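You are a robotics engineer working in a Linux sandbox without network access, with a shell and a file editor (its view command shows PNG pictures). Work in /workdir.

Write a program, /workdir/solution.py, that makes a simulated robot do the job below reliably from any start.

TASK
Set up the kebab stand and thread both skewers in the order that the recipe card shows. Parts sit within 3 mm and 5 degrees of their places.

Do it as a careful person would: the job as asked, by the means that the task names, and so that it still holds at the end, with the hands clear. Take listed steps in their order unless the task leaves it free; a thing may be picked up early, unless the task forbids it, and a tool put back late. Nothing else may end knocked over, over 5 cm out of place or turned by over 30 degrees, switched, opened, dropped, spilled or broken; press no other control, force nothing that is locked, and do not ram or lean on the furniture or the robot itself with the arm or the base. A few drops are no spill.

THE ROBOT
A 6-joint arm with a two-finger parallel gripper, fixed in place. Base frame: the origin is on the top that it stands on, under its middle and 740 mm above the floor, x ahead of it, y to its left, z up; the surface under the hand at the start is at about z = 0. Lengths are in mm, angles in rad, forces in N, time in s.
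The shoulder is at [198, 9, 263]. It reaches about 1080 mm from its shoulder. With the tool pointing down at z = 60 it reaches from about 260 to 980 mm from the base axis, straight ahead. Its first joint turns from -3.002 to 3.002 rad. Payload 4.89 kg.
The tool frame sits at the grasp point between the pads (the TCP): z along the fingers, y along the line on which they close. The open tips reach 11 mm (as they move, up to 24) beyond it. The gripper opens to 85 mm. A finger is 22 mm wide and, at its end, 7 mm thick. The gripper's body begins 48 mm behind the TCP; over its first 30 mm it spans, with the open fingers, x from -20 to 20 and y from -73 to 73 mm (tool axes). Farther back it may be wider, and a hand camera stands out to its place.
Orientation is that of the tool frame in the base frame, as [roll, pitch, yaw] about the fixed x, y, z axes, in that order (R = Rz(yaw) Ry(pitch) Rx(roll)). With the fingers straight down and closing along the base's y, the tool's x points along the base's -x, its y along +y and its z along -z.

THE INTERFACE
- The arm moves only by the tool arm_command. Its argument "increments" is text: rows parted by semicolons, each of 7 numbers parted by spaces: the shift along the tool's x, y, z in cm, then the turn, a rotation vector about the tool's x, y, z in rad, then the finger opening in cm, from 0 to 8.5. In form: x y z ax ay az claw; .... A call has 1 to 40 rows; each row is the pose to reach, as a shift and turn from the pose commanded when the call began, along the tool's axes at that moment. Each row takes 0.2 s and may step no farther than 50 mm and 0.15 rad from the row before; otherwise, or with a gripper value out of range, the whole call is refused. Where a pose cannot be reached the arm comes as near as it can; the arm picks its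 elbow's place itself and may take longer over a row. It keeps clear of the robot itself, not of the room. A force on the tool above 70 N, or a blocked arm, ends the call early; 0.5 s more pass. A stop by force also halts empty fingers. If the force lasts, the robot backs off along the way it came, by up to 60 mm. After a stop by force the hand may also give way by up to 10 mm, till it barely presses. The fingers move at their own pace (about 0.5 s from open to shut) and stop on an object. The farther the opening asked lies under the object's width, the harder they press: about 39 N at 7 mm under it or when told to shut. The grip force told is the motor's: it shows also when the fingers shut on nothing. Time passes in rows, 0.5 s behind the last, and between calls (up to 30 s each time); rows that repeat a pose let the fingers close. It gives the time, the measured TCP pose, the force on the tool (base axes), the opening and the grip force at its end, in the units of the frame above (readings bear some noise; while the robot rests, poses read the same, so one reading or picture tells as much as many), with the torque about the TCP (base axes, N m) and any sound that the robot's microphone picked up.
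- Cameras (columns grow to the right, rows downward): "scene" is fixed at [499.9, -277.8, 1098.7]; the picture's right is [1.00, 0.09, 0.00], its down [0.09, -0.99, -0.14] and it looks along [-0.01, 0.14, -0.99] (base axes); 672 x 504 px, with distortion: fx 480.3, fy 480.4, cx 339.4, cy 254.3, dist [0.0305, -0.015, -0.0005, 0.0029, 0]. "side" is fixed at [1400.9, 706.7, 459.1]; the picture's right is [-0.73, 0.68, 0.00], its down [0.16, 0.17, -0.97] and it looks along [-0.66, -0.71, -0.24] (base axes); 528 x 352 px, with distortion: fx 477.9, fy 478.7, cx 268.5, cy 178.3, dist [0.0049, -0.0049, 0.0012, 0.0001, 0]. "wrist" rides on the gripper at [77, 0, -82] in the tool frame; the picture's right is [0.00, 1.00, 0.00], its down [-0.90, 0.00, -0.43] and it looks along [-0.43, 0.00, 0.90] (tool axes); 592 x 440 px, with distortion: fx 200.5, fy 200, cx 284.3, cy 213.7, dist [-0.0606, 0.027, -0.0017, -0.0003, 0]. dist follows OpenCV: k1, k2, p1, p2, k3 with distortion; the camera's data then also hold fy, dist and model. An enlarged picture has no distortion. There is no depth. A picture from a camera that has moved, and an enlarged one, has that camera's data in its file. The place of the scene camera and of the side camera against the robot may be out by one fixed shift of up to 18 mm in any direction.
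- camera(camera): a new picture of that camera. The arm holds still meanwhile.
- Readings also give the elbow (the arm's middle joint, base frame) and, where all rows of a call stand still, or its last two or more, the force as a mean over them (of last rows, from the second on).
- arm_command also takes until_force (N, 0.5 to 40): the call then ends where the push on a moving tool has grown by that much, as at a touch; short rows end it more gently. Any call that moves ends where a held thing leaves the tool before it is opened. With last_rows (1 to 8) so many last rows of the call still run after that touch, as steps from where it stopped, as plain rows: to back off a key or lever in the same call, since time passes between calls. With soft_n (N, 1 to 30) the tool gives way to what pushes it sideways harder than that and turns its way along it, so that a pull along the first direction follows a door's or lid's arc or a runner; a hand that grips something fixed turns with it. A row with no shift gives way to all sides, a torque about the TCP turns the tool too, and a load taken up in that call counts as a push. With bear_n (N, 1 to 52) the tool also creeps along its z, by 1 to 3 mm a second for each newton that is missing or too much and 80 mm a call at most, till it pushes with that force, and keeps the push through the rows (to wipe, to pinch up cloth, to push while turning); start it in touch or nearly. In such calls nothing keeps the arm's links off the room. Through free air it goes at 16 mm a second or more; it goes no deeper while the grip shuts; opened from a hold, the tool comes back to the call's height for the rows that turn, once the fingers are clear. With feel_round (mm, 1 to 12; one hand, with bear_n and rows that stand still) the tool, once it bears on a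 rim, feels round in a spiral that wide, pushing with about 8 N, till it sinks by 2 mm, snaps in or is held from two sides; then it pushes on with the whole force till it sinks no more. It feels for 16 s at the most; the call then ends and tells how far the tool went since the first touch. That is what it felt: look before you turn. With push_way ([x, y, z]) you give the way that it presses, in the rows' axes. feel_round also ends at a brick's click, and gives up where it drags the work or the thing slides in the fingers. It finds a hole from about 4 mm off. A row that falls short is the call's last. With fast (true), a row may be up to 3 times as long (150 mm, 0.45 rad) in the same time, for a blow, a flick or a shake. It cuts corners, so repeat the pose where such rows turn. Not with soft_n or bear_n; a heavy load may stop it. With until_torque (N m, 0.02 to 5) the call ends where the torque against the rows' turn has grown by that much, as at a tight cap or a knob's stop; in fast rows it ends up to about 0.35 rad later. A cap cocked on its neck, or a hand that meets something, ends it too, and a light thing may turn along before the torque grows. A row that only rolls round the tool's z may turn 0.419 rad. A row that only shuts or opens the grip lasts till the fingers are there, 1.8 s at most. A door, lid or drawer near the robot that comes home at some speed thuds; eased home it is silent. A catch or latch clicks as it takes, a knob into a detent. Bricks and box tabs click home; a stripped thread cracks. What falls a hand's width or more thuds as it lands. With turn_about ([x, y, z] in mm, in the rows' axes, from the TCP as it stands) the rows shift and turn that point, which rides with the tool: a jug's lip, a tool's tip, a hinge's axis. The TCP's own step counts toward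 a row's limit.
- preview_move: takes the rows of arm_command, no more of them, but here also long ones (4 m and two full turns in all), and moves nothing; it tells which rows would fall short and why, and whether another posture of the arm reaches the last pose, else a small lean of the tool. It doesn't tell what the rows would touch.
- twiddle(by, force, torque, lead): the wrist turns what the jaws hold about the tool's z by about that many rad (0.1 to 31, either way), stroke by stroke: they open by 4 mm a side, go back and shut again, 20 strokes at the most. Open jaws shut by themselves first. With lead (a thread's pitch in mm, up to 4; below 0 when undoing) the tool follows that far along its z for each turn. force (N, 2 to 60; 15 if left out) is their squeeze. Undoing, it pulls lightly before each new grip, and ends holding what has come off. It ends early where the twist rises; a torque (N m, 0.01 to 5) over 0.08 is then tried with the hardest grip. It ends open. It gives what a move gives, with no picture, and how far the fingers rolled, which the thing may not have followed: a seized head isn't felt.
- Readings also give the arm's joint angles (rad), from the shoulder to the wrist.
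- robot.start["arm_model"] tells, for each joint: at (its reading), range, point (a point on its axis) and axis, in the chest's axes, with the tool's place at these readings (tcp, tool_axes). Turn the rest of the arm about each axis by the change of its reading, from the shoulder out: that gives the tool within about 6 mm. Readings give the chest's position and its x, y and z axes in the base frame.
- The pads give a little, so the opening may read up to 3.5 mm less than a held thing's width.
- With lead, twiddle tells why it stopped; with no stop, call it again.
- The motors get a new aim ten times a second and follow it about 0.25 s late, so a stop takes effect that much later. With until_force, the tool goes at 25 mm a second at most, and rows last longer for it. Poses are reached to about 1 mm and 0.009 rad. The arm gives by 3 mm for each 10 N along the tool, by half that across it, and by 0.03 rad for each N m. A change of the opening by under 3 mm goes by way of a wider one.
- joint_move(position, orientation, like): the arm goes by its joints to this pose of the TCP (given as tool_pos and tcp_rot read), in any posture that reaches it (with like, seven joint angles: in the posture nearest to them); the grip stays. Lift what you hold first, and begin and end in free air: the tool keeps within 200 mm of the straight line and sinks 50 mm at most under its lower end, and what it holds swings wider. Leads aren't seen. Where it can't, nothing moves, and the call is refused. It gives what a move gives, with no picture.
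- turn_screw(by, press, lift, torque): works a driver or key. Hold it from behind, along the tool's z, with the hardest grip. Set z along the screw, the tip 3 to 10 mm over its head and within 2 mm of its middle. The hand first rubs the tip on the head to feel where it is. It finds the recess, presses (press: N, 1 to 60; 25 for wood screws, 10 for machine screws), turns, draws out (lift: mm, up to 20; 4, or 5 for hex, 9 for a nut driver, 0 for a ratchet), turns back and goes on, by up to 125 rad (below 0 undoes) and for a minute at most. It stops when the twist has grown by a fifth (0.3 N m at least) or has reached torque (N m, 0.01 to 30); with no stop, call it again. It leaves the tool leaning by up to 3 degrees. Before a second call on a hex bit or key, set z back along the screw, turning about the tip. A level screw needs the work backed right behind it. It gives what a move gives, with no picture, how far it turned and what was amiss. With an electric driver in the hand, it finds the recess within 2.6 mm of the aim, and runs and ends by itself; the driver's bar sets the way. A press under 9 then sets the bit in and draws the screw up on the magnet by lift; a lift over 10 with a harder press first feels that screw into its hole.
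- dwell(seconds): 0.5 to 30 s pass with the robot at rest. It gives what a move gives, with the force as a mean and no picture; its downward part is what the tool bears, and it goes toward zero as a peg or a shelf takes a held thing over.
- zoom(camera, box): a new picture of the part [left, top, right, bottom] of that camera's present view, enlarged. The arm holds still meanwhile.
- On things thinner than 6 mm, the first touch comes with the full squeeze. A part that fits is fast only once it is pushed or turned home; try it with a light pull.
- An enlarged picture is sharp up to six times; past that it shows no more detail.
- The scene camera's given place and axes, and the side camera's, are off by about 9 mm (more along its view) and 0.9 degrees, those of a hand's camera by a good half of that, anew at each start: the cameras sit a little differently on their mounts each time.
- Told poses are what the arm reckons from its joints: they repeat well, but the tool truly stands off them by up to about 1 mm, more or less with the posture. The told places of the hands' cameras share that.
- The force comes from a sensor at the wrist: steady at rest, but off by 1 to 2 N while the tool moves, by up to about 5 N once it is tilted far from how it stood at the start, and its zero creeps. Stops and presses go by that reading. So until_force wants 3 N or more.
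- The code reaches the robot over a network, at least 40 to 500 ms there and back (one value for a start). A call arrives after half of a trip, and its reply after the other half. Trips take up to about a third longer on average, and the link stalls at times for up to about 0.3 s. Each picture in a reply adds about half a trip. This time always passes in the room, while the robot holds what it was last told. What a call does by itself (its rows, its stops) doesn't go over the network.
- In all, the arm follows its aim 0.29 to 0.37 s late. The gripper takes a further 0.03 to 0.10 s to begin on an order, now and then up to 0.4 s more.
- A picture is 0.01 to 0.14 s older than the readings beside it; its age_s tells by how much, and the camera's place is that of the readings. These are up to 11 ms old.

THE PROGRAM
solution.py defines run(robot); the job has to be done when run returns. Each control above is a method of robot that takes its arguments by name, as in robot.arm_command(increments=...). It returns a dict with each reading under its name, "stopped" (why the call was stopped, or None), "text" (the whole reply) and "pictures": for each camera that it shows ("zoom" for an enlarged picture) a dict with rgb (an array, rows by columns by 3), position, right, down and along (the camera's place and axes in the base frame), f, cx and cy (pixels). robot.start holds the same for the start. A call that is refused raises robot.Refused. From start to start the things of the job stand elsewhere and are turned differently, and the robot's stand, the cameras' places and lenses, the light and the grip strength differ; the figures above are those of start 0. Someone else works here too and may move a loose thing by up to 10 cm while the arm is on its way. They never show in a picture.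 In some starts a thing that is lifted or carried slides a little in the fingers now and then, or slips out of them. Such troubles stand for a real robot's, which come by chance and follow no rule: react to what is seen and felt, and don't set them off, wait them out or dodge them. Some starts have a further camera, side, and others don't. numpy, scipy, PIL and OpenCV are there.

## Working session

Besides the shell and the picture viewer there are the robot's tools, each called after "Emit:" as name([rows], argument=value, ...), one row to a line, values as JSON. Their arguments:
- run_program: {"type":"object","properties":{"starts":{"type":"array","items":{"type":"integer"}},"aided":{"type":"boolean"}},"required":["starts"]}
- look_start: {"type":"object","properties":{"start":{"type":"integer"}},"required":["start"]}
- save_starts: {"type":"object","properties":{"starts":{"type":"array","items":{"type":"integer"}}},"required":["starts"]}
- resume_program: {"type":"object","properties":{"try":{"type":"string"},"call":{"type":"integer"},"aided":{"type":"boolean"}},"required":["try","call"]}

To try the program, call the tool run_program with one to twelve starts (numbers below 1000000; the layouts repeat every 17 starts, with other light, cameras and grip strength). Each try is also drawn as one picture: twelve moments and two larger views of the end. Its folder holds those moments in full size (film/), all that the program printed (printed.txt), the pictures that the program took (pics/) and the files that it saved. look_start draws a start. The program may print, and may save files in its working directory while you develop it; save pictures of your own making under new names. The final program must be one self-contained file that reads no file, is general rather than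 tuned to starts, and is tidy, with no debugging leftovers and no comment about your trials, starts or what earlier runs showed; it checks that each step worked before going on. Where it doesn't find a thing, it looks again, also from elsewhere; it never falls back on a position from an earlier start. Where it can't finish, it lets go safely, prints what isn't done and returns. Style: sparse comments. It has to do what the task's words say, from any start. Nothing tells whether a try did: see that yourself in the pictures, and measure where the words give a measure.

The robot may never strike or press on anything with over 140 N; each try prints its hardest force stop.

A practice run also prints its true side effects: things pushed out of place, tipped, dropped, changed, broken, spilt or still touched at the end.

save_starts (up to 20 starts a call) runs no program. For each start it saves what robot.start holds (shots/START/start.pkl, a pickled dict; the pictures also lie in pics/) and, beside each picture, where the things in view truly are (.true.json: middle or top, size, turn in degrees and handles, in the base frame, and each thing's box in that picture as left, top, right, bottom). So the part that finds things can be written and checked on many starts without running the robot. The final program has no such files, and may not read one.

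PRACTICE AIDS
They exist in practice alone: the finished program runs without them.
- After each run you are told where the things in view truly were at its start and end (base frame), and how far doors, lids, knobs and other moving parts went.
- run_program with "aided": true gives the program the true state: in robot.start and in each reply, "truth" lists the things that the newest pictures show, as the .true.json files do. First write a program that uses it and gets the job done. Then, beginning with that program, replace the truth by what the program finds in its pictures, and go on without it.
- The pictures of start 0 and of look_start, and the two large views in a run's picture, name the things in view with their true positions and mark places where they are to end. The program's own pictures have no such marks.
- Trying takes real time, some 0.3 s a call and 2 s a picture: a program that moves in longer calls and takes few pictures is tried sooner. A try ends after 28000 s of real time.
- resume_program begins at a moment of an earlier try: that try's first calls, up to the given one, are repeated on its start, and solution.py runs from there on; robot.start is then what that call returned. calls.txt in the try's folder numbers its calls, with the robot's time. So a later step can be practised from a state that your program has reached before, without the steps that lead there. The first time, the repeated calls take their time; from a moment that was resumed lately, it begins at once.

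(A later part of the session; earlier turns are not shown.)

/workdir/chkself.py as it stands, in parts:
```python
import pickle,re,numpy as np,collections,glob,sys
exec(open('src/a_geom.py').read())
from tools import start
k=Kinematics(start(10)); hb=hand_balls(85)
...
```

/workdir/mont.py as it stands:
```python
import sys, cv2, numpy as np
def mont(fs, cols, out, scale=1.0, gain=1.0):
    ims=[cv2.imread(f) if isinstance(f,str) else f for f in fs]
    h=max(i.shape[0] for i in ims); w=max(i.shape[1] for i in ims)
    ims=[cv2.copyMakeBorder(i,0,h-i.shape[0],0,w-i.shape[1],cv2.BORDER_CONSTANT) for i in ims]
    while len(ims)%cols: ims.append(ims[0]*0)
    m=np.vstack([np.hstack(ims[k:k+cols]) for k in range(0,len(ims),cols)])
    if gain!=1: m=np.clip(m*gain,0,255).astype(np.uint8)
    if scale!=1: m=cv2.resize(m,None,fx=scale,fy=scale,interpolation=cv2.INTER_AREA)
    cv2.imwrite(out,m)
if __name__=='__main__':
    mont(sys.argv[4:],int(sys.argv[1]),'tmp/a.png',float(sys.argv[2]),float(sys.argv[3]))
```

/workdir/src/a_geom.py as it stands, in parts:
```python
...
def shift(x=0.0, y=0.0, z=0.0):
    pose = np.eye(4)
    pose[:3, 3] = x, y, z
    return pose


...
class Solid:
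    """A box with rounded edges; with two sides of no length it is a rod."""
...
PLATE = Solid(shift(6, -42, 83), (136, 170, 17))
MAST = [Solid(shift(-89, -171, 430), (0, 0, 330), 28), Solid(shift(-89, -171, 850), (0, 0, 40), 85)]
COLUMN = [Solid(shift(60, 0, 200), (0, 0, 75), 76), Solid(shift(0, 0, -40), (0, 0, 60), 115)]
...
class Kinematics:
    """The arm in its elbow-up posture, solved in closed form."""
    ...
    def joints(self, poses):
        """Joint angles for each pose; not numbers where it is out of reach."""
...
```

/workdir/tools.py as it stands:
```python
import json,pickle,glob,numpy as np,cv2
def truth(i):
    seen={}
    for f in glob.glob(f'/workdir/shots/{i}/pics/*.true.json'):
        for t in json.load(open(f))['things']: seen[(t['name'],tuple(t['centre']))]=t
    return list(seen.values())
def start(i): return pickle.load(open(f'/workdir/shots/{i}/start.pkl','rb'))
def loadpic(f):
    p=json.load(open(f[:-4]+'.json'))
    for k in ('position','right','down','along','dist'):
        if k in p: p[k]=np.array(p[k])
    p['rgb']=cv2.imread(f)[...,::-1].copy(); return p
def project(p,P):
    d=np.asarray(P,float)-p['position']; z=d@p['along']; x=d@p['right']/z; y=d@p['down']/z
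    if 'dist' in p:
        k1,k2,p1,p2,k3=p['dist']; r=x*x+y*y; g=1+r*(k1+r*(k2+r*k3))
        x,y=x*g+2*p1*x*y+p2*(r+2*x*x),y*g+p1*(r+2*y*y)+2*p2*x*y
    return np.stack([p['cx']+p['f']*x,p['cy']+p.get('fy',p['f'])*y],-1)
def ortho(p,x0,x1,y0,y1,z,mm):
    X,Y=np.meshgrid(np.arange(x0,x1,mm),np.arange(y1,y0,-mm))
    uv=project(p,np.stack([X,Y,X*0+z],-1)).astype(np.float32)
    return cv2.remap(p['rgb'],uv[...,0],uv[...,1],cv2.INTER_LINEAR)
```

View /workdir/tmp/s1.png

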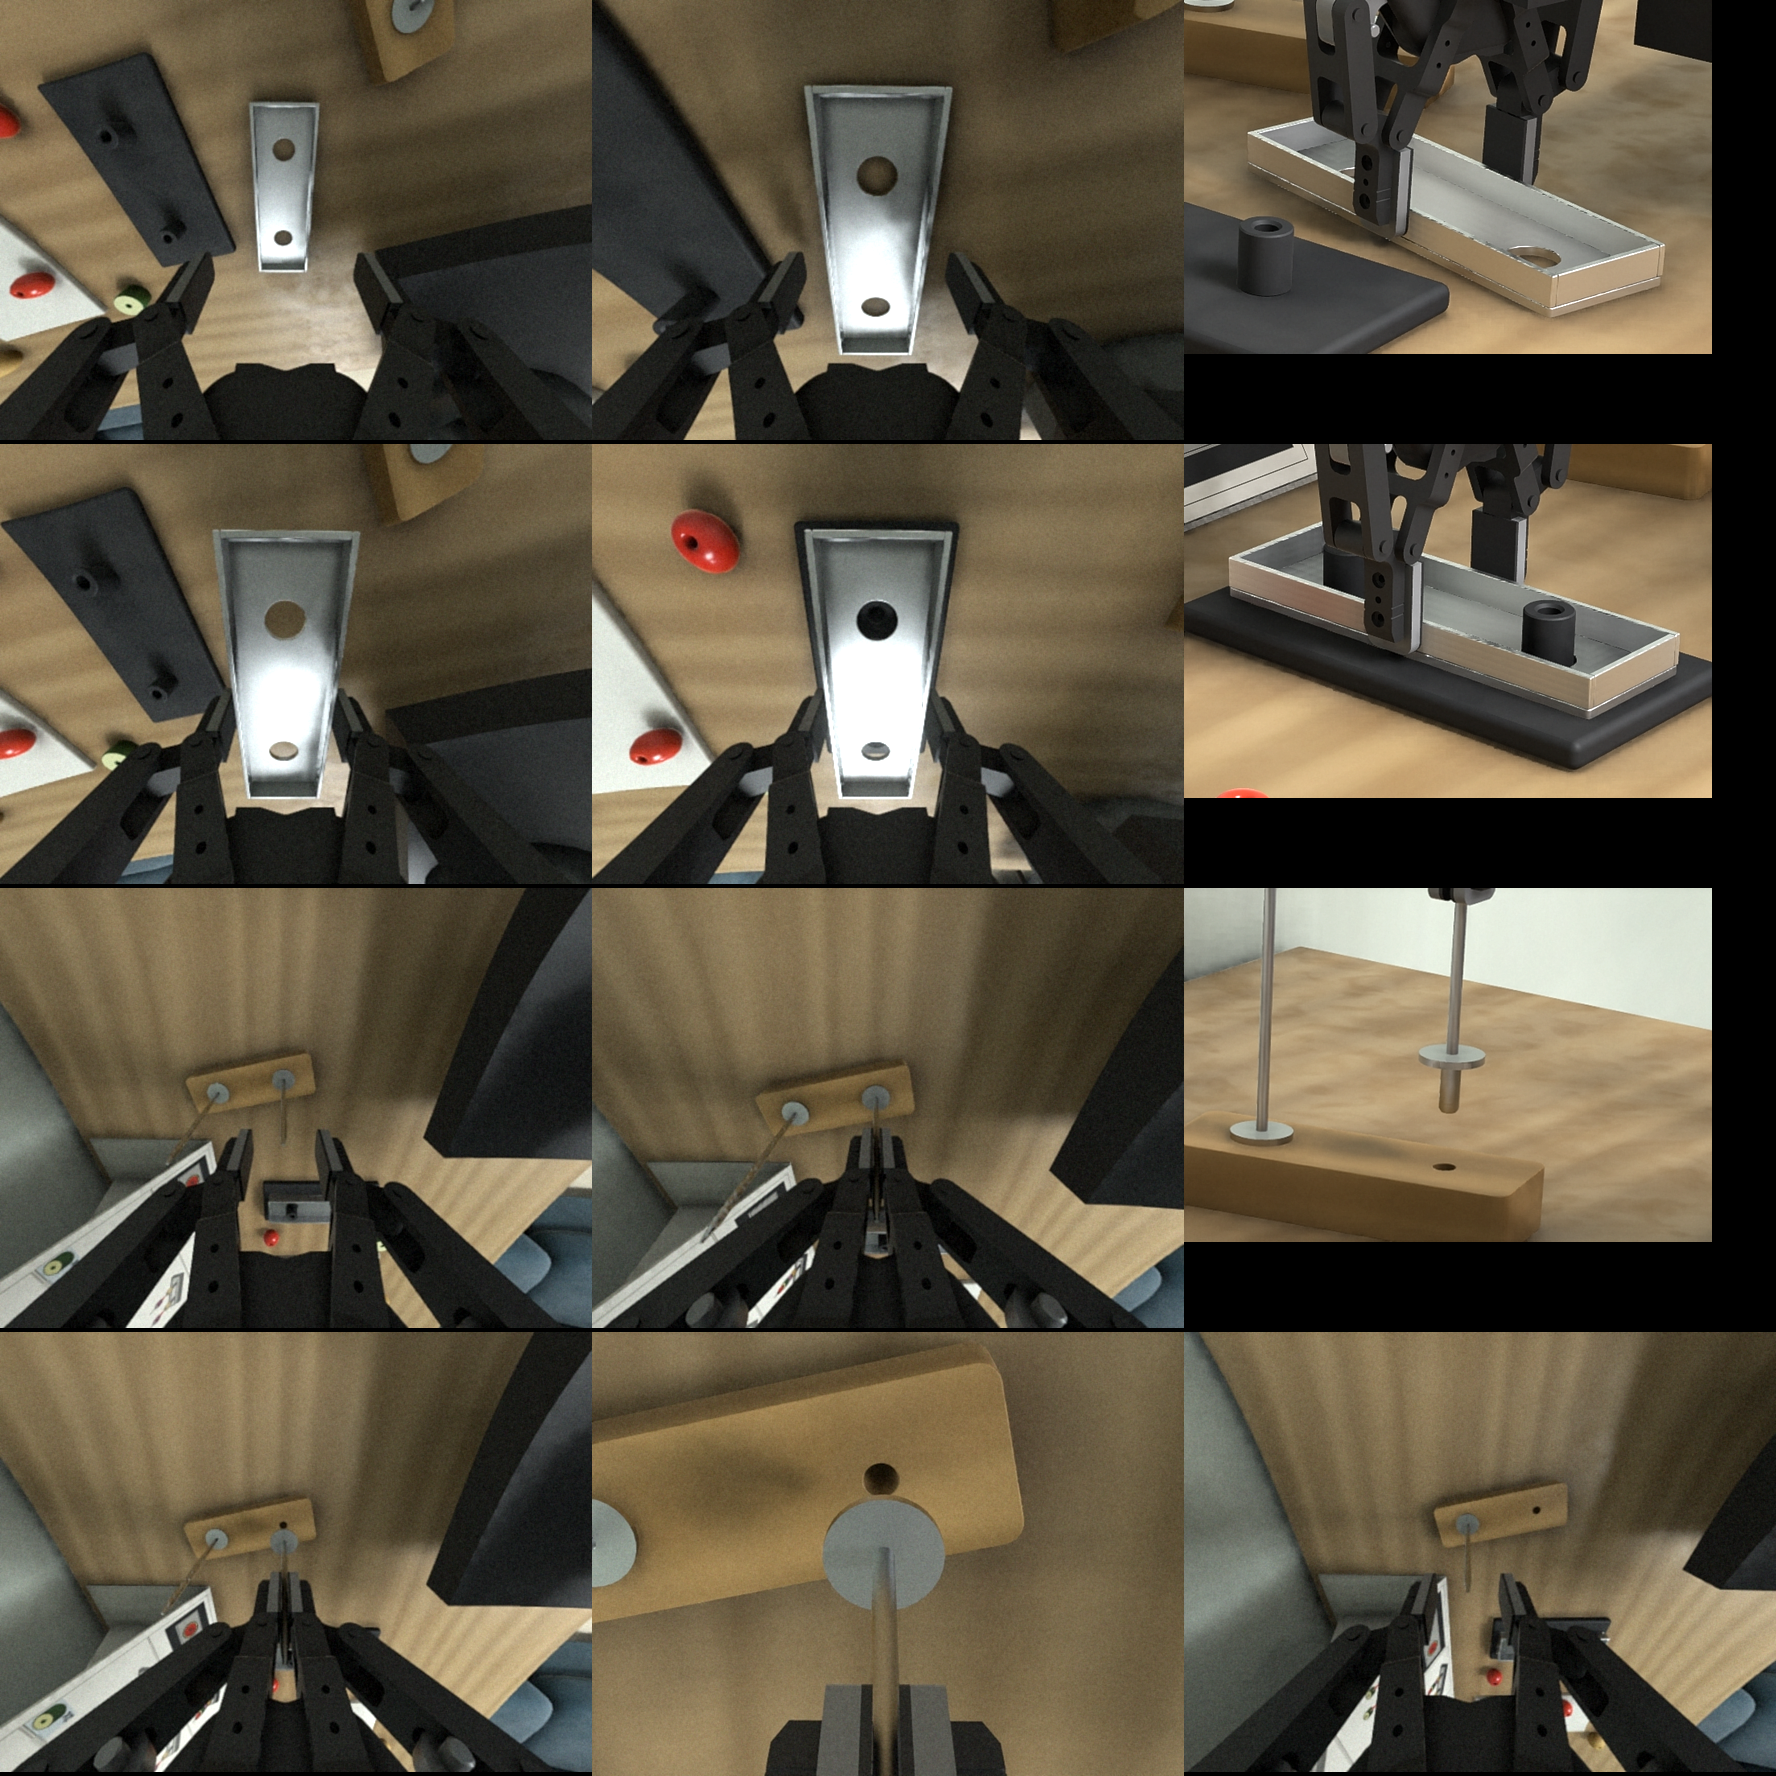

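View /workdir/tmp/s2.png

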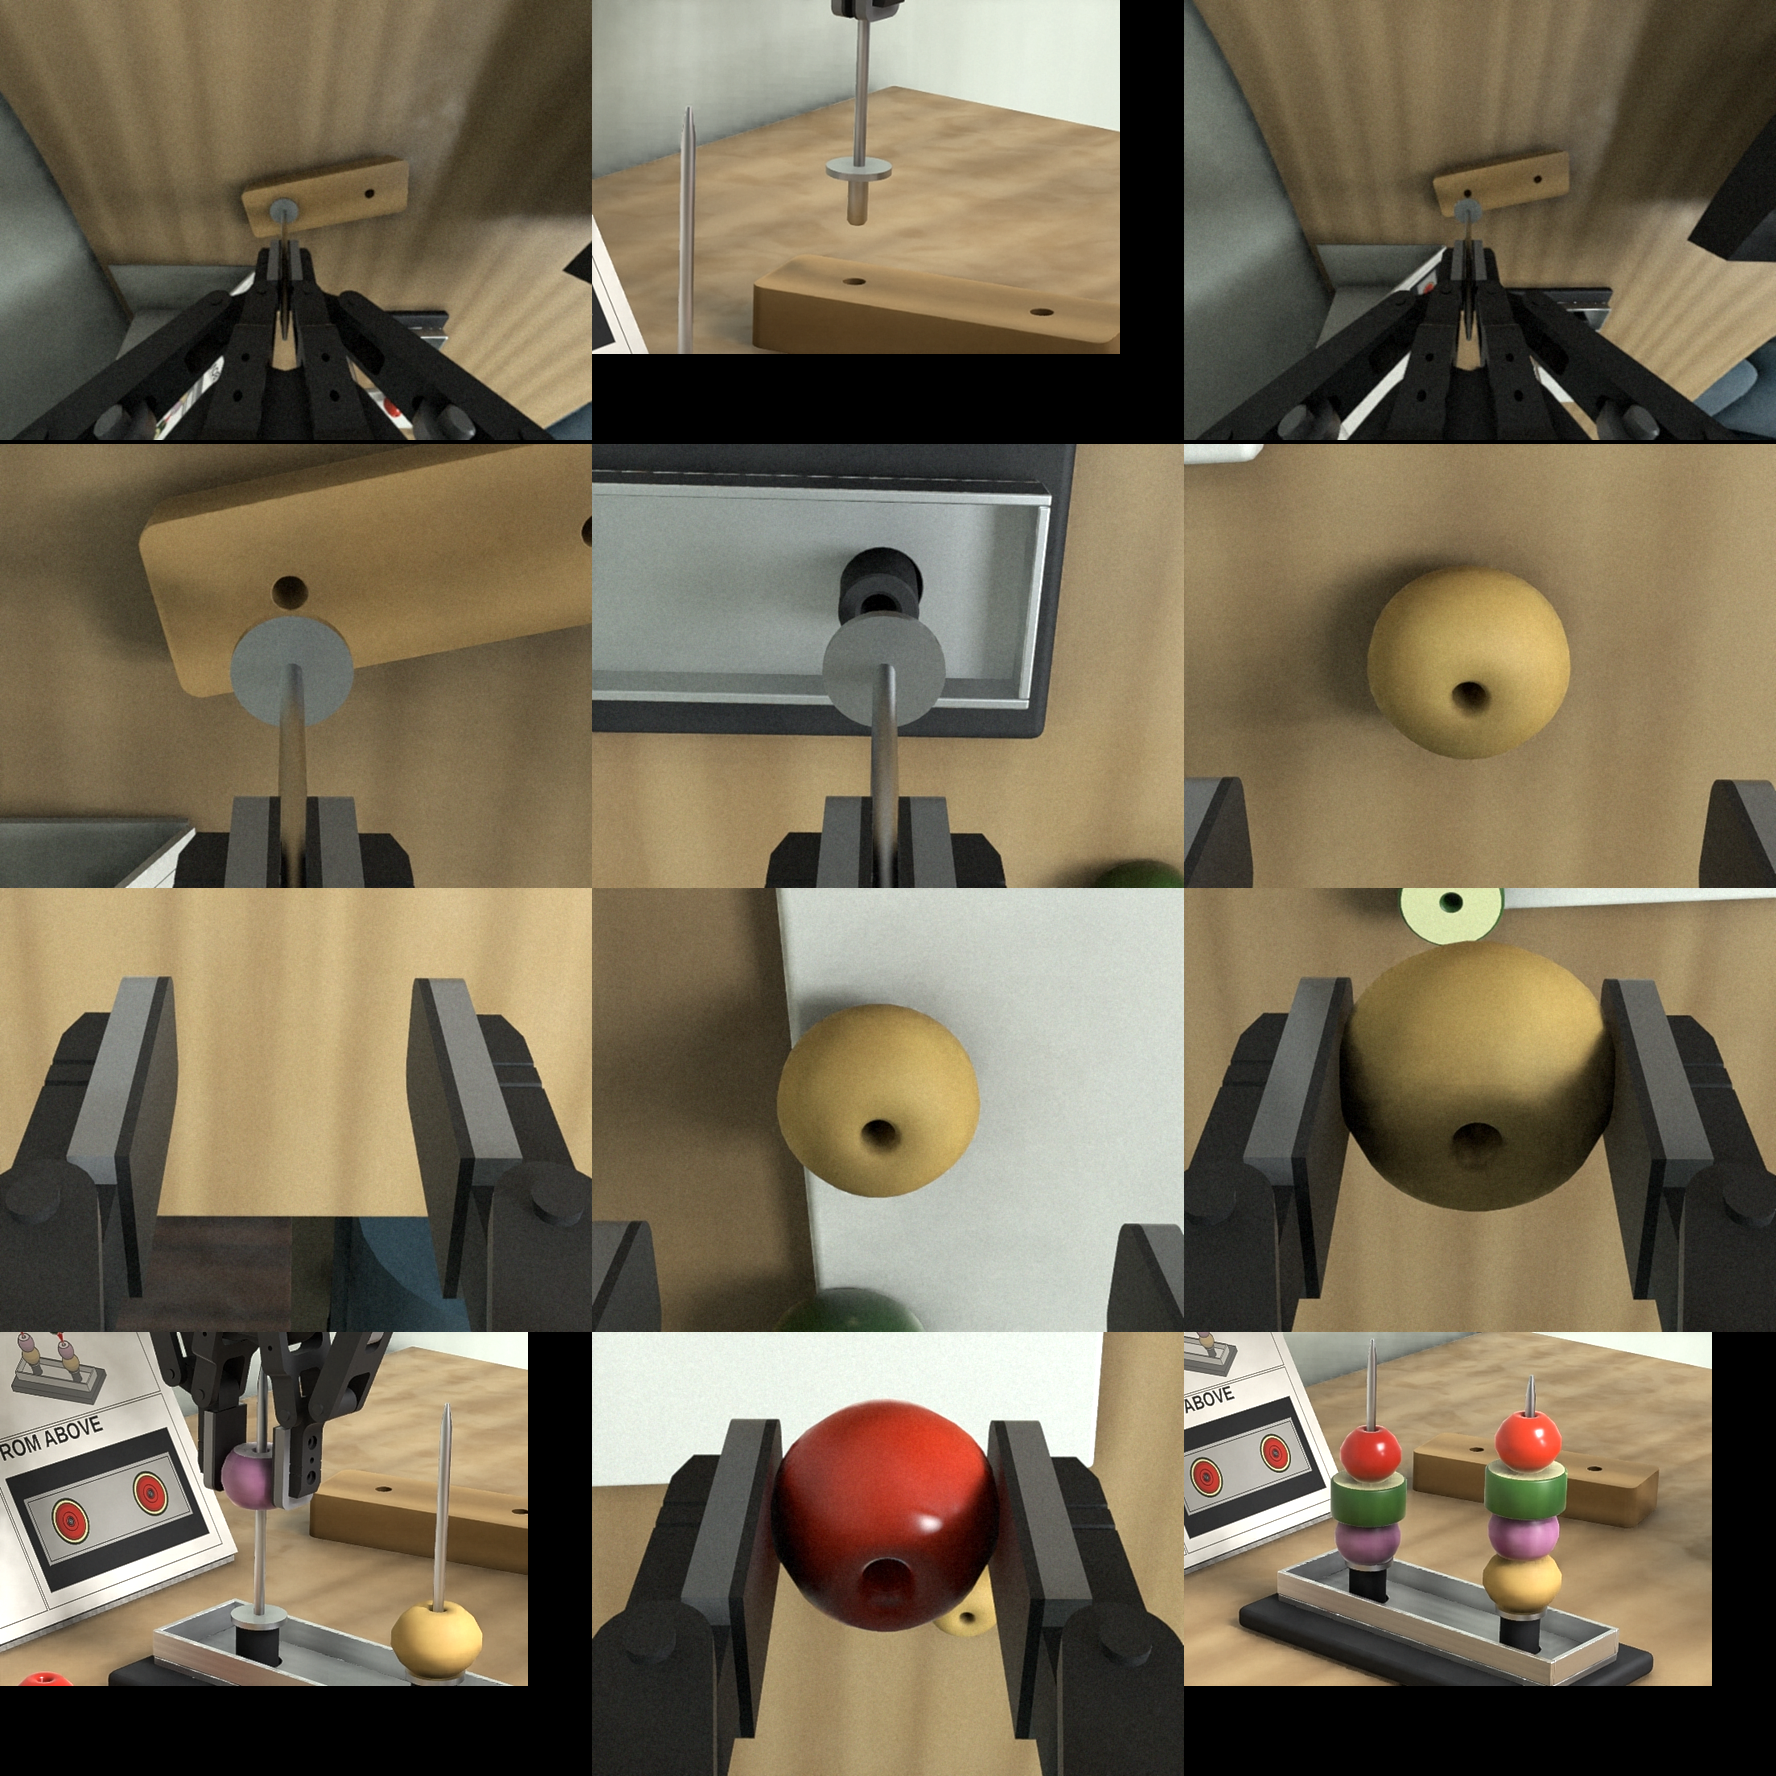

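```bash
cd /workdir; python3 - <<'E'
s=open('src/a_geom.py').read()
s=s.replace("MAST = [Solid(shift(-89, -171, 430), (0, 0, 330), 28), Solid(shift(-89, -171, 850), (0, 0, 40), 85)]","MAST = [Solid(shift(-89, -171, 430), (0, 0, 330), 42), Solid(shift(-89, -171, 885), (0, 0, 45), 105)]")
open('src/a_geom.py','w').write(s)
E
python3 chkself.py | head -40
python3 - <<'E'
import numpy as np
exec(open('/workdir/src/a_geom.py').read())
import sys; sys.path.insert(0,'/workdir')
from tools import *
for i in range(17):
    s=start(i); k=Kinematics(s); P=shift(*s['tool_pos']); P[:3,:3]=Rotation.from_euler('xyz',s['tcp_rot']).as_matrix()
    q=k.joints(P)[0]; print(i,s['tool_pos'],np.round(q,2),np.abs(q-np.delete(s['joint angles'],2)).max().round(3), [ (t['centre'],t['yaw']) for t in truth(i) if 'card' in t['name']])
print(s.keys()); print(s['pictures']['wrist'].keys(), s['pictures']['wrist']['right'], s['pictures']['wrist']['position'])
E
grep -n -i "potato" runs/005_start1/printed.txt | head; sed -n 70,82p runs/005_start1/calls.txt | cut -c1-200
```

```text
Counter({"the arm would meet the robot's body": 450, 'joint 6 at its end (1 is at the shoulder)': 107, 'joint 1 at its end (1 is at the shoulder)': 48, 'joint 3 at its end (1 is at the shoulder)': 22, 'joint 1, 3 at its end (1 is at the shoulder)': 5, "the arm can't take that pose from this posture": 2})
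free 24428 [(-40, 1077), (-30, 1446), (-20, 1925), (-10, 2530), (0, 3284), (10, 4272)]
blocked 450 [(-20, 130), (-10, 65), (0, 18), (10, 4), (20, 0), (40, 0)]
[-1.89  0.18  2.42  2.15  1.93 -1.53] 2 nearest to mast axis: ball 18 [ -52. -256.  344.] 48.0 44
[ 0.52 -0.03  2.71  2.51  2.58  1.13] 16 nearest to mast axis: ball 5 [ 53. -10. 688.] 66.0 149
[ 0.95 -0.29  2.22  1.65  1.87  2.45] 1 nearest to mast axis: ball 5 [  -5. -101.  671.] 66.0 43
[-1.91  0.14  2.37  2.13  1.61 -2.34] 5 nearest to mast axis: ball 14 [  -0. -193.  489.] 44.0 47
[-1.9  -0.16  2.09  1.93  1.57 -1.06] 7 nearest to mast axis: ball 15 [   4. -186.  585.] 44.0 50
[0.63 0.98 2.69 4.5  2.08 0.29] 19 nearest to mast axis: ball 0 [ 50. 163. 323.] 56.0 306
[-1.89  0.06  2.36  2.32  1.63 -1.13] 8 nearest to mast axis: ball 15 [  -1. -203.  478.] 44.0 50
[-1.47 -0.13  0.82  1.11  1.94  1.59] 3 nearest to mast axis: ball 18 [  54. -201.  985.] 48.0 98
[-1.17  0.32  2.55  2.12  2.28 -1.97] 5 nearest to mast axis: ball 5 [ 108. -127.  666.] 66.0 136
[-1.61  0.14  0.48  1.62  1.86  1.42] 0 nearest to mast axis: ball 13 [  60. -177.  852.] 44.0 105
[-1.93 -0.13  2.    1.74  2.47 -1.51] 0 nearest to mast axis: ball 15 [  -8. -202.  601.] 44.0 42
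[ 0.95 -0.29  2.19  2.25  1.75 -1.54] 1 nearest to mast axis: ball 6 [-50. -69. 671.] 66.0 43
[-1.86 -0.26  1.96  2.35  2.12  1.01] 10 nearest to mast axis: ball 18 [ -43. -260.  624.] 48.0 52
[-1.91 -0.06  2.24  1.35  1.07 -1.14] 4 nearest to mast axis: ball 15 [  -2. -195.  526.] 44.0 46
[-0.05 -0.32  2.6   1.36  2.51  0.04] 0 nearest to mast axis: ball 5 [-75.   2. 666.] 66.0 108
[-1.88 -0.24  1.7   1.41  1.1   0.  ] 8 nearest to mast axis: ball 16 [   1. -207.  710.] 44.0 53
[-1.93 -0.09  2.16  1.52  1.79  1.28] 0 nearest to mast axis: ball 15 [  -7. -197.  553.] 44.0 42
[-1.58  0.12  0.74  0.75  2.03  1.6 ] 11 nearest to mast axis: ball 12 [  66. -177.  796.] 44.0 111
0 [219.9, -409.6, 279.0] [-1.51 -0.09  2.09  2.01  1.57 -1.51] 0.001 [([500.0, -552.0, 133.0], -179.0)]
1 [213.9, -528.1, 297.9] [-1.53  0.16  1.78  1.94  1.57 -1.53] 0.002 [([414.0, -577.0, 133.0], -180.0)]
2 [519.4, -342.9, 346.2] [-0.88  0.18  1.63  1.81  1.57 -0.88] 0.001 [([475.0, -566.0, 133.0], 177.0)]
3 [183.2, -437.5, 330.1] [-1.6  -0.1   1.96  1.87  1.57 -1.6 ] 0.003 [([310.0, -559.0, 133.0], 135.0)]
4 [314.6, -497.1, 261.4] [-1.34  0.22  1.82  2.03  1.57 -1.34] 0.001 [([407.0, -552.0, 133.0], -177.0)]
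5 [596.2, 106.0, 345.2] [-0.05  0.12  1.7   1.82  1.57 -0.05] 0.002 []
6 [527.8, 16.7, 318.8] [-0.25 -0.05  1.95  1.9   1.57 -0.25] 0.001 []
7 [490.8, -10.8, 238.9] [-0.34 -0.06  2.18  2.12  1.57 -0.34] 0.002 []
8 [395.0, -347.9, 306.8] [-1.09 -0.01  1.94  1.93  1.57 -1.08] 0.001 [([486.0, -458.0, 133.0], -179.0)]
9 [314.7, 366.8, 262.6] [ 0.66 -0.05  2.1   2.06  1.57  0.66] 0.002 [([563.0, 408.0, 133.0], -87.0)]
10 [721.1, -106.2, 155.5] [-0.36  0.58  1.59  2.17  1.57 -0.36] 0.001 []
11 [131.8, -464.6, 253.4] [-1.71  0.02  2.06  2.08  1.57 -1.71] 0.001 [([-54.0, -755.0, 133.0], 135.0)]
12 [354.2, -498.5, 282.5] [-1.27  0.24  1.73  1.97  1.57 -1.27] 0.001 [([480.0, -569.0, 133.0], -180.0)]
13 [581.1, -203.4, 319.9] [-0.61  0.17  1.71  1.88  1.57 -0.62] 0.001 [([499.0, -573.0, 133.0], 179.0)]
14 [584.7, 115.9, 293.0] [-0.03  0.14  1.82  1.96  1.57 -0.03] 0.001 []
15 [-50.3, 452.1, 342.1] [ 1.52 -0.08  1.91  1.84  1.57  1.52] 0.001 []
16 [516.7, 113.2, 248.8] [-0.05  0.03  2.07  2.1   1.57 -0.05] 0.001 []
dict_keys(['stopped', 'text', 'clock', 'tool_pos', 'tcp_rot', 'contact_force', 'torque', 'gripper_width', 'grip_force', 'joint angles', 'elbow', 'chest position', 'chest axes', 'pictures', 'arm_model'])
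dict_keys(['position', 'right', 'down', 'along', 'f', 'cx', 'cy', 'fy', 'dist', 'model', 'age_s', 'rgb']) [-7.e-04  1.e+00 -8.e-04] [440.1 112.3 330.3]
74:[('iron kebab stand', [338.0, -308.0, 18.0], 0), ('drip trough', [338.0, -308.0, 21.0], 0), ('steel skewer', [337.0, -358.0, 87.0], 0), ('baby potato', [727.0, -106.0, 14.0], 0), ('shallot chunk', [762.0, -412.0, 12.0], 0), ('zucchini round', [687.0, -417.0, 20.0], 0), ('cherry tomato', [438.0, -397.0, 14.0], 0), ('steel skewer', [339.0, -258.0, 87.0], 0), ('baby potato', [611.0, -411.0, 24.0], 0), ('shallot chunk', [637.0, -266.0, 22.0], 0), ('zucchini round', [460.0, -169.0, 10.0], 0), ('cherry tomato', [539.0, -236.0, 24.0], 0), ('kebab recipe card', [414.0, -577.0, 133.0], 0), ('skewer holder', [107.0, -413.0, 13.0], 0), ('white prep board', [611.0, -288.0, 5.0], 0)]
356:[('iron kebab stand', [338.0, -308.0, 18.0], 0), ('drip trough', [338.0, -308.0, 21.0], 0), ('steel skewer', [337.0, -358.0, 87.0], 0), ('baby potato', [757.0, -197.0, 14.0], 0), ('shallot chunk', [338.0, -359.0, 51.0], 0), ('zucchini round', [338.0, -358.0, 73.0], 0), ('cherry tomato', [338.0, -358.0, 97.0], 0), ('steel skewer', [339.0, -258.0, 87.0], 0), ('baby potato', [339.0, -258.0, 53.0], 0), ('shallot chunk', [339.0, -259.0, 79.0], 0), ('zucchini round', [339.0, -259.0, 101.0], 0), ('cherry tomato', [339.0, -258.0, 125.0], 0), ('kebab recipe card', [414.0, -577.0, 133.0], 0), ('skewer holder', [107.0, -413.0, 13.0], 0), ('white prep board', [611.0, -288.0, 5.0], 0)]
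70 111.5 s arm_command
71 113.2 s arm_command
72 116.1 s arm_command
73 118.0 s arm_command
74 118.3 s zoom
75 120.2 s arm_command
76 122.1 s arm_command
77 124.4 s arm_command
78 124.7 s zoom
79 127.2 s arm_command
80 129.1 s arm_command
81 133.6 s arm_command
82 133.9 s zoom
```

Emit:
save_starts(starts=[17,18,19,20,21,22,23,24,25,26,27,28,29,30,31,32,33,34,35,36])

```text
shots/17: start.pkl, pics/000_scene.true.json, pics/000_wrist.true.json, pics/000_side.true.json
shots/18: start.pkl, pics/000_scene.true.json, pics/000_wrist.true.json, pics/000_side.true.json
shots/19: start.pkl, pics/000_scene.true.json, pics/000_wrist.true.json, pics/000_side.true.json
shots/20: start.pkl, pics/000_scene.true.json, pics/000_wrist.true.json, pics/000_side.true.json
shots/21: start.pkl, pics/000_scene.true.json, pics/000_wrist.true.json, pics/000_side.true.json
shots/22: start.pkl, pics/000_scene.true.json, pics/000_wrist.true.json, pics/000_side.true.json
shots/23: start.pkl, pics/000_scene.true.json, pics/000_wrist.true.json, pics/000_side.true.json
shots/24: start.pkl, pics/000_scene.true.json, pics/000_wrist.true.json, pics/000_side.true.json
shots/25: start.pkl, pics/000_scene.true.json, pics/000_wrist.true.json, pics/000_side.true.json
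shots/26: start.pkl, pics/000_scene.true.json, pics/000_wrist.true.json, pics/000_side.true.json
shots/27: start.pkl, pics/000_scene.true.json, pics/000_wrist.true.json, pics/000_side.true.json
shots/28: start.pkl, pics/000_scene.true.json, pics/000_wrist.true.json, pics/000_side.true.json
shots/29: start.pkl, pics/000_scene.true.json, pics/000_wrist.true.json, pics/000_side.true.json
shots/30: start.pkl, pics/000_scene.true.json, pics/000_wrist.true.json, pics/000_side.true.json
shots/31: start.pkl, pics/000_scene.true.json, pics/000_wrist.true.json, pics/000_side.true.json
shots/32: start.pkl, pics/000_scene.true.json, pics/000_wrist.true.json, pics/000_side.true.json
shots/33: start.pkl, pics/000_scene.true.json, pics/000_wrist.true.json, pics/000_side.true.json
shots/34: start.pkl, pics/000_scene.true.json, pics/000_wrist.true.json, pics/000_side.true.json
shots/35: start.pkl, pics/000_scene.true.json, pics/000_wrist.true.json, pics/000_side.true.json
shots/36: start.pkl, pics/000_scene.true.json, pics/000_wrist.true.json, pics/000_side.true.json
```

```bash
cd /workdir; python3 - <<'E'
from tools import *
for i in range(17):
  for j in (i,i+17,i+34):
    if j>36: continue
    s=start(j); T=truth(j)
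    print(j,s['tool_pos'],len(T),list(s['pictures']),s['pictures']['scene']['position'],[(t['name'].split()[-1],t['centre'][:2],t['yaw']) for t in T if any(k in t['name'] for k in('card','stand','holder'))])
E
python3 mont.py 4 0.7 1 $(for i in $(seq 17 36); do echo shots/$i/pics/000_scene.png; done)
```

```text
0 [219.9, -409.6, 279.0] 14 ['scene', 'wrist', 'side'] [ 499.9 -277.8 1098.7] [('stand', [378.0, -369.0], -180.0), ('holder', [199.0, -239.0], 162.0), ('card', [500.0, -552.0], -179.0)]
17 [416.1, -261.7, 328.4] 15 ['scene', 'wrist', 'side'] [ 655.8  133.8 1045.9] [('stand', [378.0, -369.0], -180.0), ('holder', [199.0, -239.0], 162.0), ('card', [500.0, -552.0], -179.0)]
34 [404.9, -229.0, 334.2] 15 ['scene', 'wrist', 'side'] [ 858.9  162.9 1364.2] [('stand', [378.0, -369.0], -180.0), ('holder', [199.0, -239.0], 162.0), ('card', [500.0, -552.0], -179.0)]
1 [213.9, -528.1, 297.9] 14 ['scene', 'wrist', 'side'] [ 459.1  -47.  1047. ] [('stand', [338.0, -308.0], -91.0), ('card', [414.0, -577.0], -180.0), ('holder', [107.0, -413.0], -168.0)]
18 [535.7, -255.5, 259.0] 14 ['scene', 'wrist', 'side'] [ 871.7 -286.  1337.7] [('stand', [338.0, -308.0], -91.0), ('card', [414.0, -577.0], -180.0)]
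35 [575.4, -50.1, 240.2] 13 ['scene', 'wrist', 'side'] [ 287.  -345.6 1042.8] [('stand', [338.0, -308.0], -91.0)]
2 [519.4, -342.9, 346.2] 14 ['scene', 'wrist', 'side'] [774.  -63.4 969.3] [('stand', [473.0, -275.0], 1.0), ('card', [475.0, -566.0], 177.0)]
19 [394.5, -367.8, 307.6] 14 ['scene', 'wrist', 'side'] [808.3 -18.6 948.9] [('stand', [473.0, -275.0], 1.0), ('card', [475.0, -566.0], 177.0), ('holder', [198.0, -154.0], -154.0)]
36 [541.3, 131.7, 264.6] 12 ['scene', 'wrist', 'side'] [791.9 -30.8 969.1] [('stand', [473.0, -275.0], 1.0)]
3 [183.2, -437.5, 330.1] 13 ['scene', 'wrist', 'side'] [ 758.9 -201.5  979.2] [('stand', [345.0, -308.0], -47.0), ('card', [310.0, -559.0], 135.0)]
20 [219.2, -471.9, 339.3] 13 ['scene', 'wrist', 'side'] [ 518.3  -27.9 1007.6] [('stand', [345.0, -308.0], -47.0), ('card', [310.0, -560.0], 135.0)]
4 [314.6, -497.1, 261.4] 14 ['scene', 'wrist', 'side'] [572.6 -48.7 991.3] [('stand', [341.0, -365.0], -3.0), ('card', [407.0, -552.0], -177.0), ('holder', [267.0, -213.0], 164.0)]
21 [535.1, -254.8, 342.2] 15 ['scene', 'wrist', 'side'] [ 575.3 -465.6  981. ] [('stand', [341.0, -365.0], -3.0), ('card', [407.0, -552.0], -177.0), ('holder', [267.0, -213.0], 164.0)]
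5 [596.2, 106.0, 345.2] 12 ['scene', 'wrist', 'side'] [ 440.3 -148.7 1032. ] [('stand', [496.0, -138.0], -88.0)]
22 [391.0, -348.8, 331.7] 14 ['scene', 'wrist', 'side'] [ 378.4  236.1 1311.6] [('stand', [496.0, -137.0], -88.0), ('card', [445.0, -452.0], 180.0), ('holder', [185.0, -177.0], 156.0)]
6 [527.8, 16.7, 318.8] 12 ['scene', 'wrist', 'side'] [ 563.5 -333.9 1009.9] [('stand', [434.0, -168.0], -30.0)]
23 [427.2, -308.7, 332.1] 15 ['scene', 'wrist', 'side'] [ 590.6 -110.  1002.7] [('stand', [434.0, -168.0], -30.0), ('card', [360.0, -570.0], -180.0), ('holder', [170.0, -209.0], 173.0)]
7 [490.8, -10.8, 238.9] 14 ['scene', 'wrist', 'side'] [ 660.7  384.8 1368.3] [('stand', [499.0, -240.0], 24.0), ('holder', [175.0, -163.0], -180.0)]
24 [486.7, -223.5, 255.5] 15 ['scene', 'wrist', 'side'] [ 533.9  190.2 1075.7] [('stand', [499.0, -240.0], 24.0), ('card', [530.0, -555.0], -179.0), ('holder', [175.0, -163.0], -180.0)]
8 [395.0, -347.9, 306.8] 14 ['scene', 'wrist', 'side'] [ 540.9   67.5 1041. ] [('stand', [431.0, -278.0], -2.0), ('card', [486.0, -458.0], -179.0), ('holder', [207.0, -169.0], -179.0)]
25 [466.6, -32.0, 242.0] 15 ['scene', 'wrist', 'side'] [ 480.8  279.7 1341.8] [('stand', [431.0, -278.0], -2.0), ('holder', [207.0, -169.0], -179.0), ('card', [486.0, -458.0], -179.0)]
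9 [314.7, 366.8, 262.6] 15 ['scene', 'wrist', 'side'] [ 527.2  513.1 1017.8] [('stand', [93.0, 430.0], -68.0), ('card', [563.0, 408.0], -87.0), ('holder', [265.0, 150.0], -128.0)]
26 [430.5, 438.4, 282.7] 15 ['scene', 'wrist', 'side'] [  34.4  431.6 1048.3] [('stand', [93.0, 430.0], -68.0), ('card', [563.0, 408.0], -87.0), ('holder', [265.0, 150.0], -128.0)]
10 [721.1, -106.2, 155.5] 12 ['scene', 'wrist', 'side'] [ 607.9 -147.3 1481. ] [('stand', [147.0, -284.0], 140.0)]
27 [720.6, -106.0, 154.7] 12 ['scene', 'wrist', 'side'] [ 546.6 -250.6 1142.8] [('stand', [147.0, -284.0], 140.0)]
11 [131.8, -464.6, 253.4] 15 ['scene', 'wrist', 'side'] [ 631.4 -438.4 1023. ] [('stand', [198.0, -496.0], 71.0), ('holder', [-50.0, -295.0], 98.0), ('card', [-54.0, -755.0], 135.0)]
28 [434.9, -282.3, 291.3] 12 ['scene', 'wrist', 'side'] [ 557.2 -595.6 1036.4] [('stand', [198.0, -496.0], 71.0)]
12 [354.2, -498.5, 282.5] 14 ['scene', 'wrist', 'side'] [769.7 -18.8 986.1] [('stand', [496.0, -131.0], -163.0), ('card', [480.0, -569.0], -180.0), ('holder', [181.0, -249.0], -163.0)]
29 [419.1, -165.5, 335.1] 13 ['scene', 'wrist', 'side'] [ 480.6 -364.4 1021.4] [('stand', [495.0, -131.0], -163.0), ('holder', [181.0, -249.0], -163.0)]
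13 [581.1, -203.4, 319.9] 14 ['scene', 'wrist', 'side'] [ 585.5 -428.6 1008.2] [('stand', [477.0, -128.0], -113.0), ('card', [499.0, -573.0], 179.0)]
30 [406.5, -367.7, 270.2] 15 ['scene', 'wrist', 'side'] [ 727.4  121.2 1344.6] [('stand', [477.0, -128.0], -113.0), ('card', [499.0, -573.0], 179.0), ('holder', [186.0, -184.0], -155.0)]
14 [584.7, 115.9, 293.0] 12 ['scene', 'wrist', 'side'] [ 6.4650e+02 -1.0000e-01  1.0495e+03] [('stand', [453.0, -279.0], 175.0)]
31 [534.4, -287.3, 312.4] 14 ['scene', 'wrist', 'side'] [ 456.6  130.  1023. ] [('stand', [453.0, -279.0], 175.0), ('card', [488.0, -569.0], 178.0)]
15 [-50.3, 452.1, 342.1] 12 ['scene', 'wrist', 'side'] [ -45.   751.7 1000.1] [('stand', [288.0, 510.0], -90.0)]
32 [405.6, 214.8, 308.4] 14 ['scene', 'wrist', 'side'] [ -82.7  294.7 1032.3] [('stand', [288.0, 510.0], -90.0), ('holder', [159.0, 199.0], -99.0), ('card', [555.0, 522.0], -89.0)]
16 [516.7, 113.2, 248.8] 12 ['scene', 'wrist', 'side'] [ 658.    -4.2 1018.3] [('stand', [492.0, -189.0], -73.0)]
33 [421.3, -118.6, 247.9] 14 ['scene', 'wrist', 'side'] [ 566.1  -33.  1030.2] [('stand', [492.0, -188.0], -73.0), ('holder', [175.0, -216.0], 152.0)]
```

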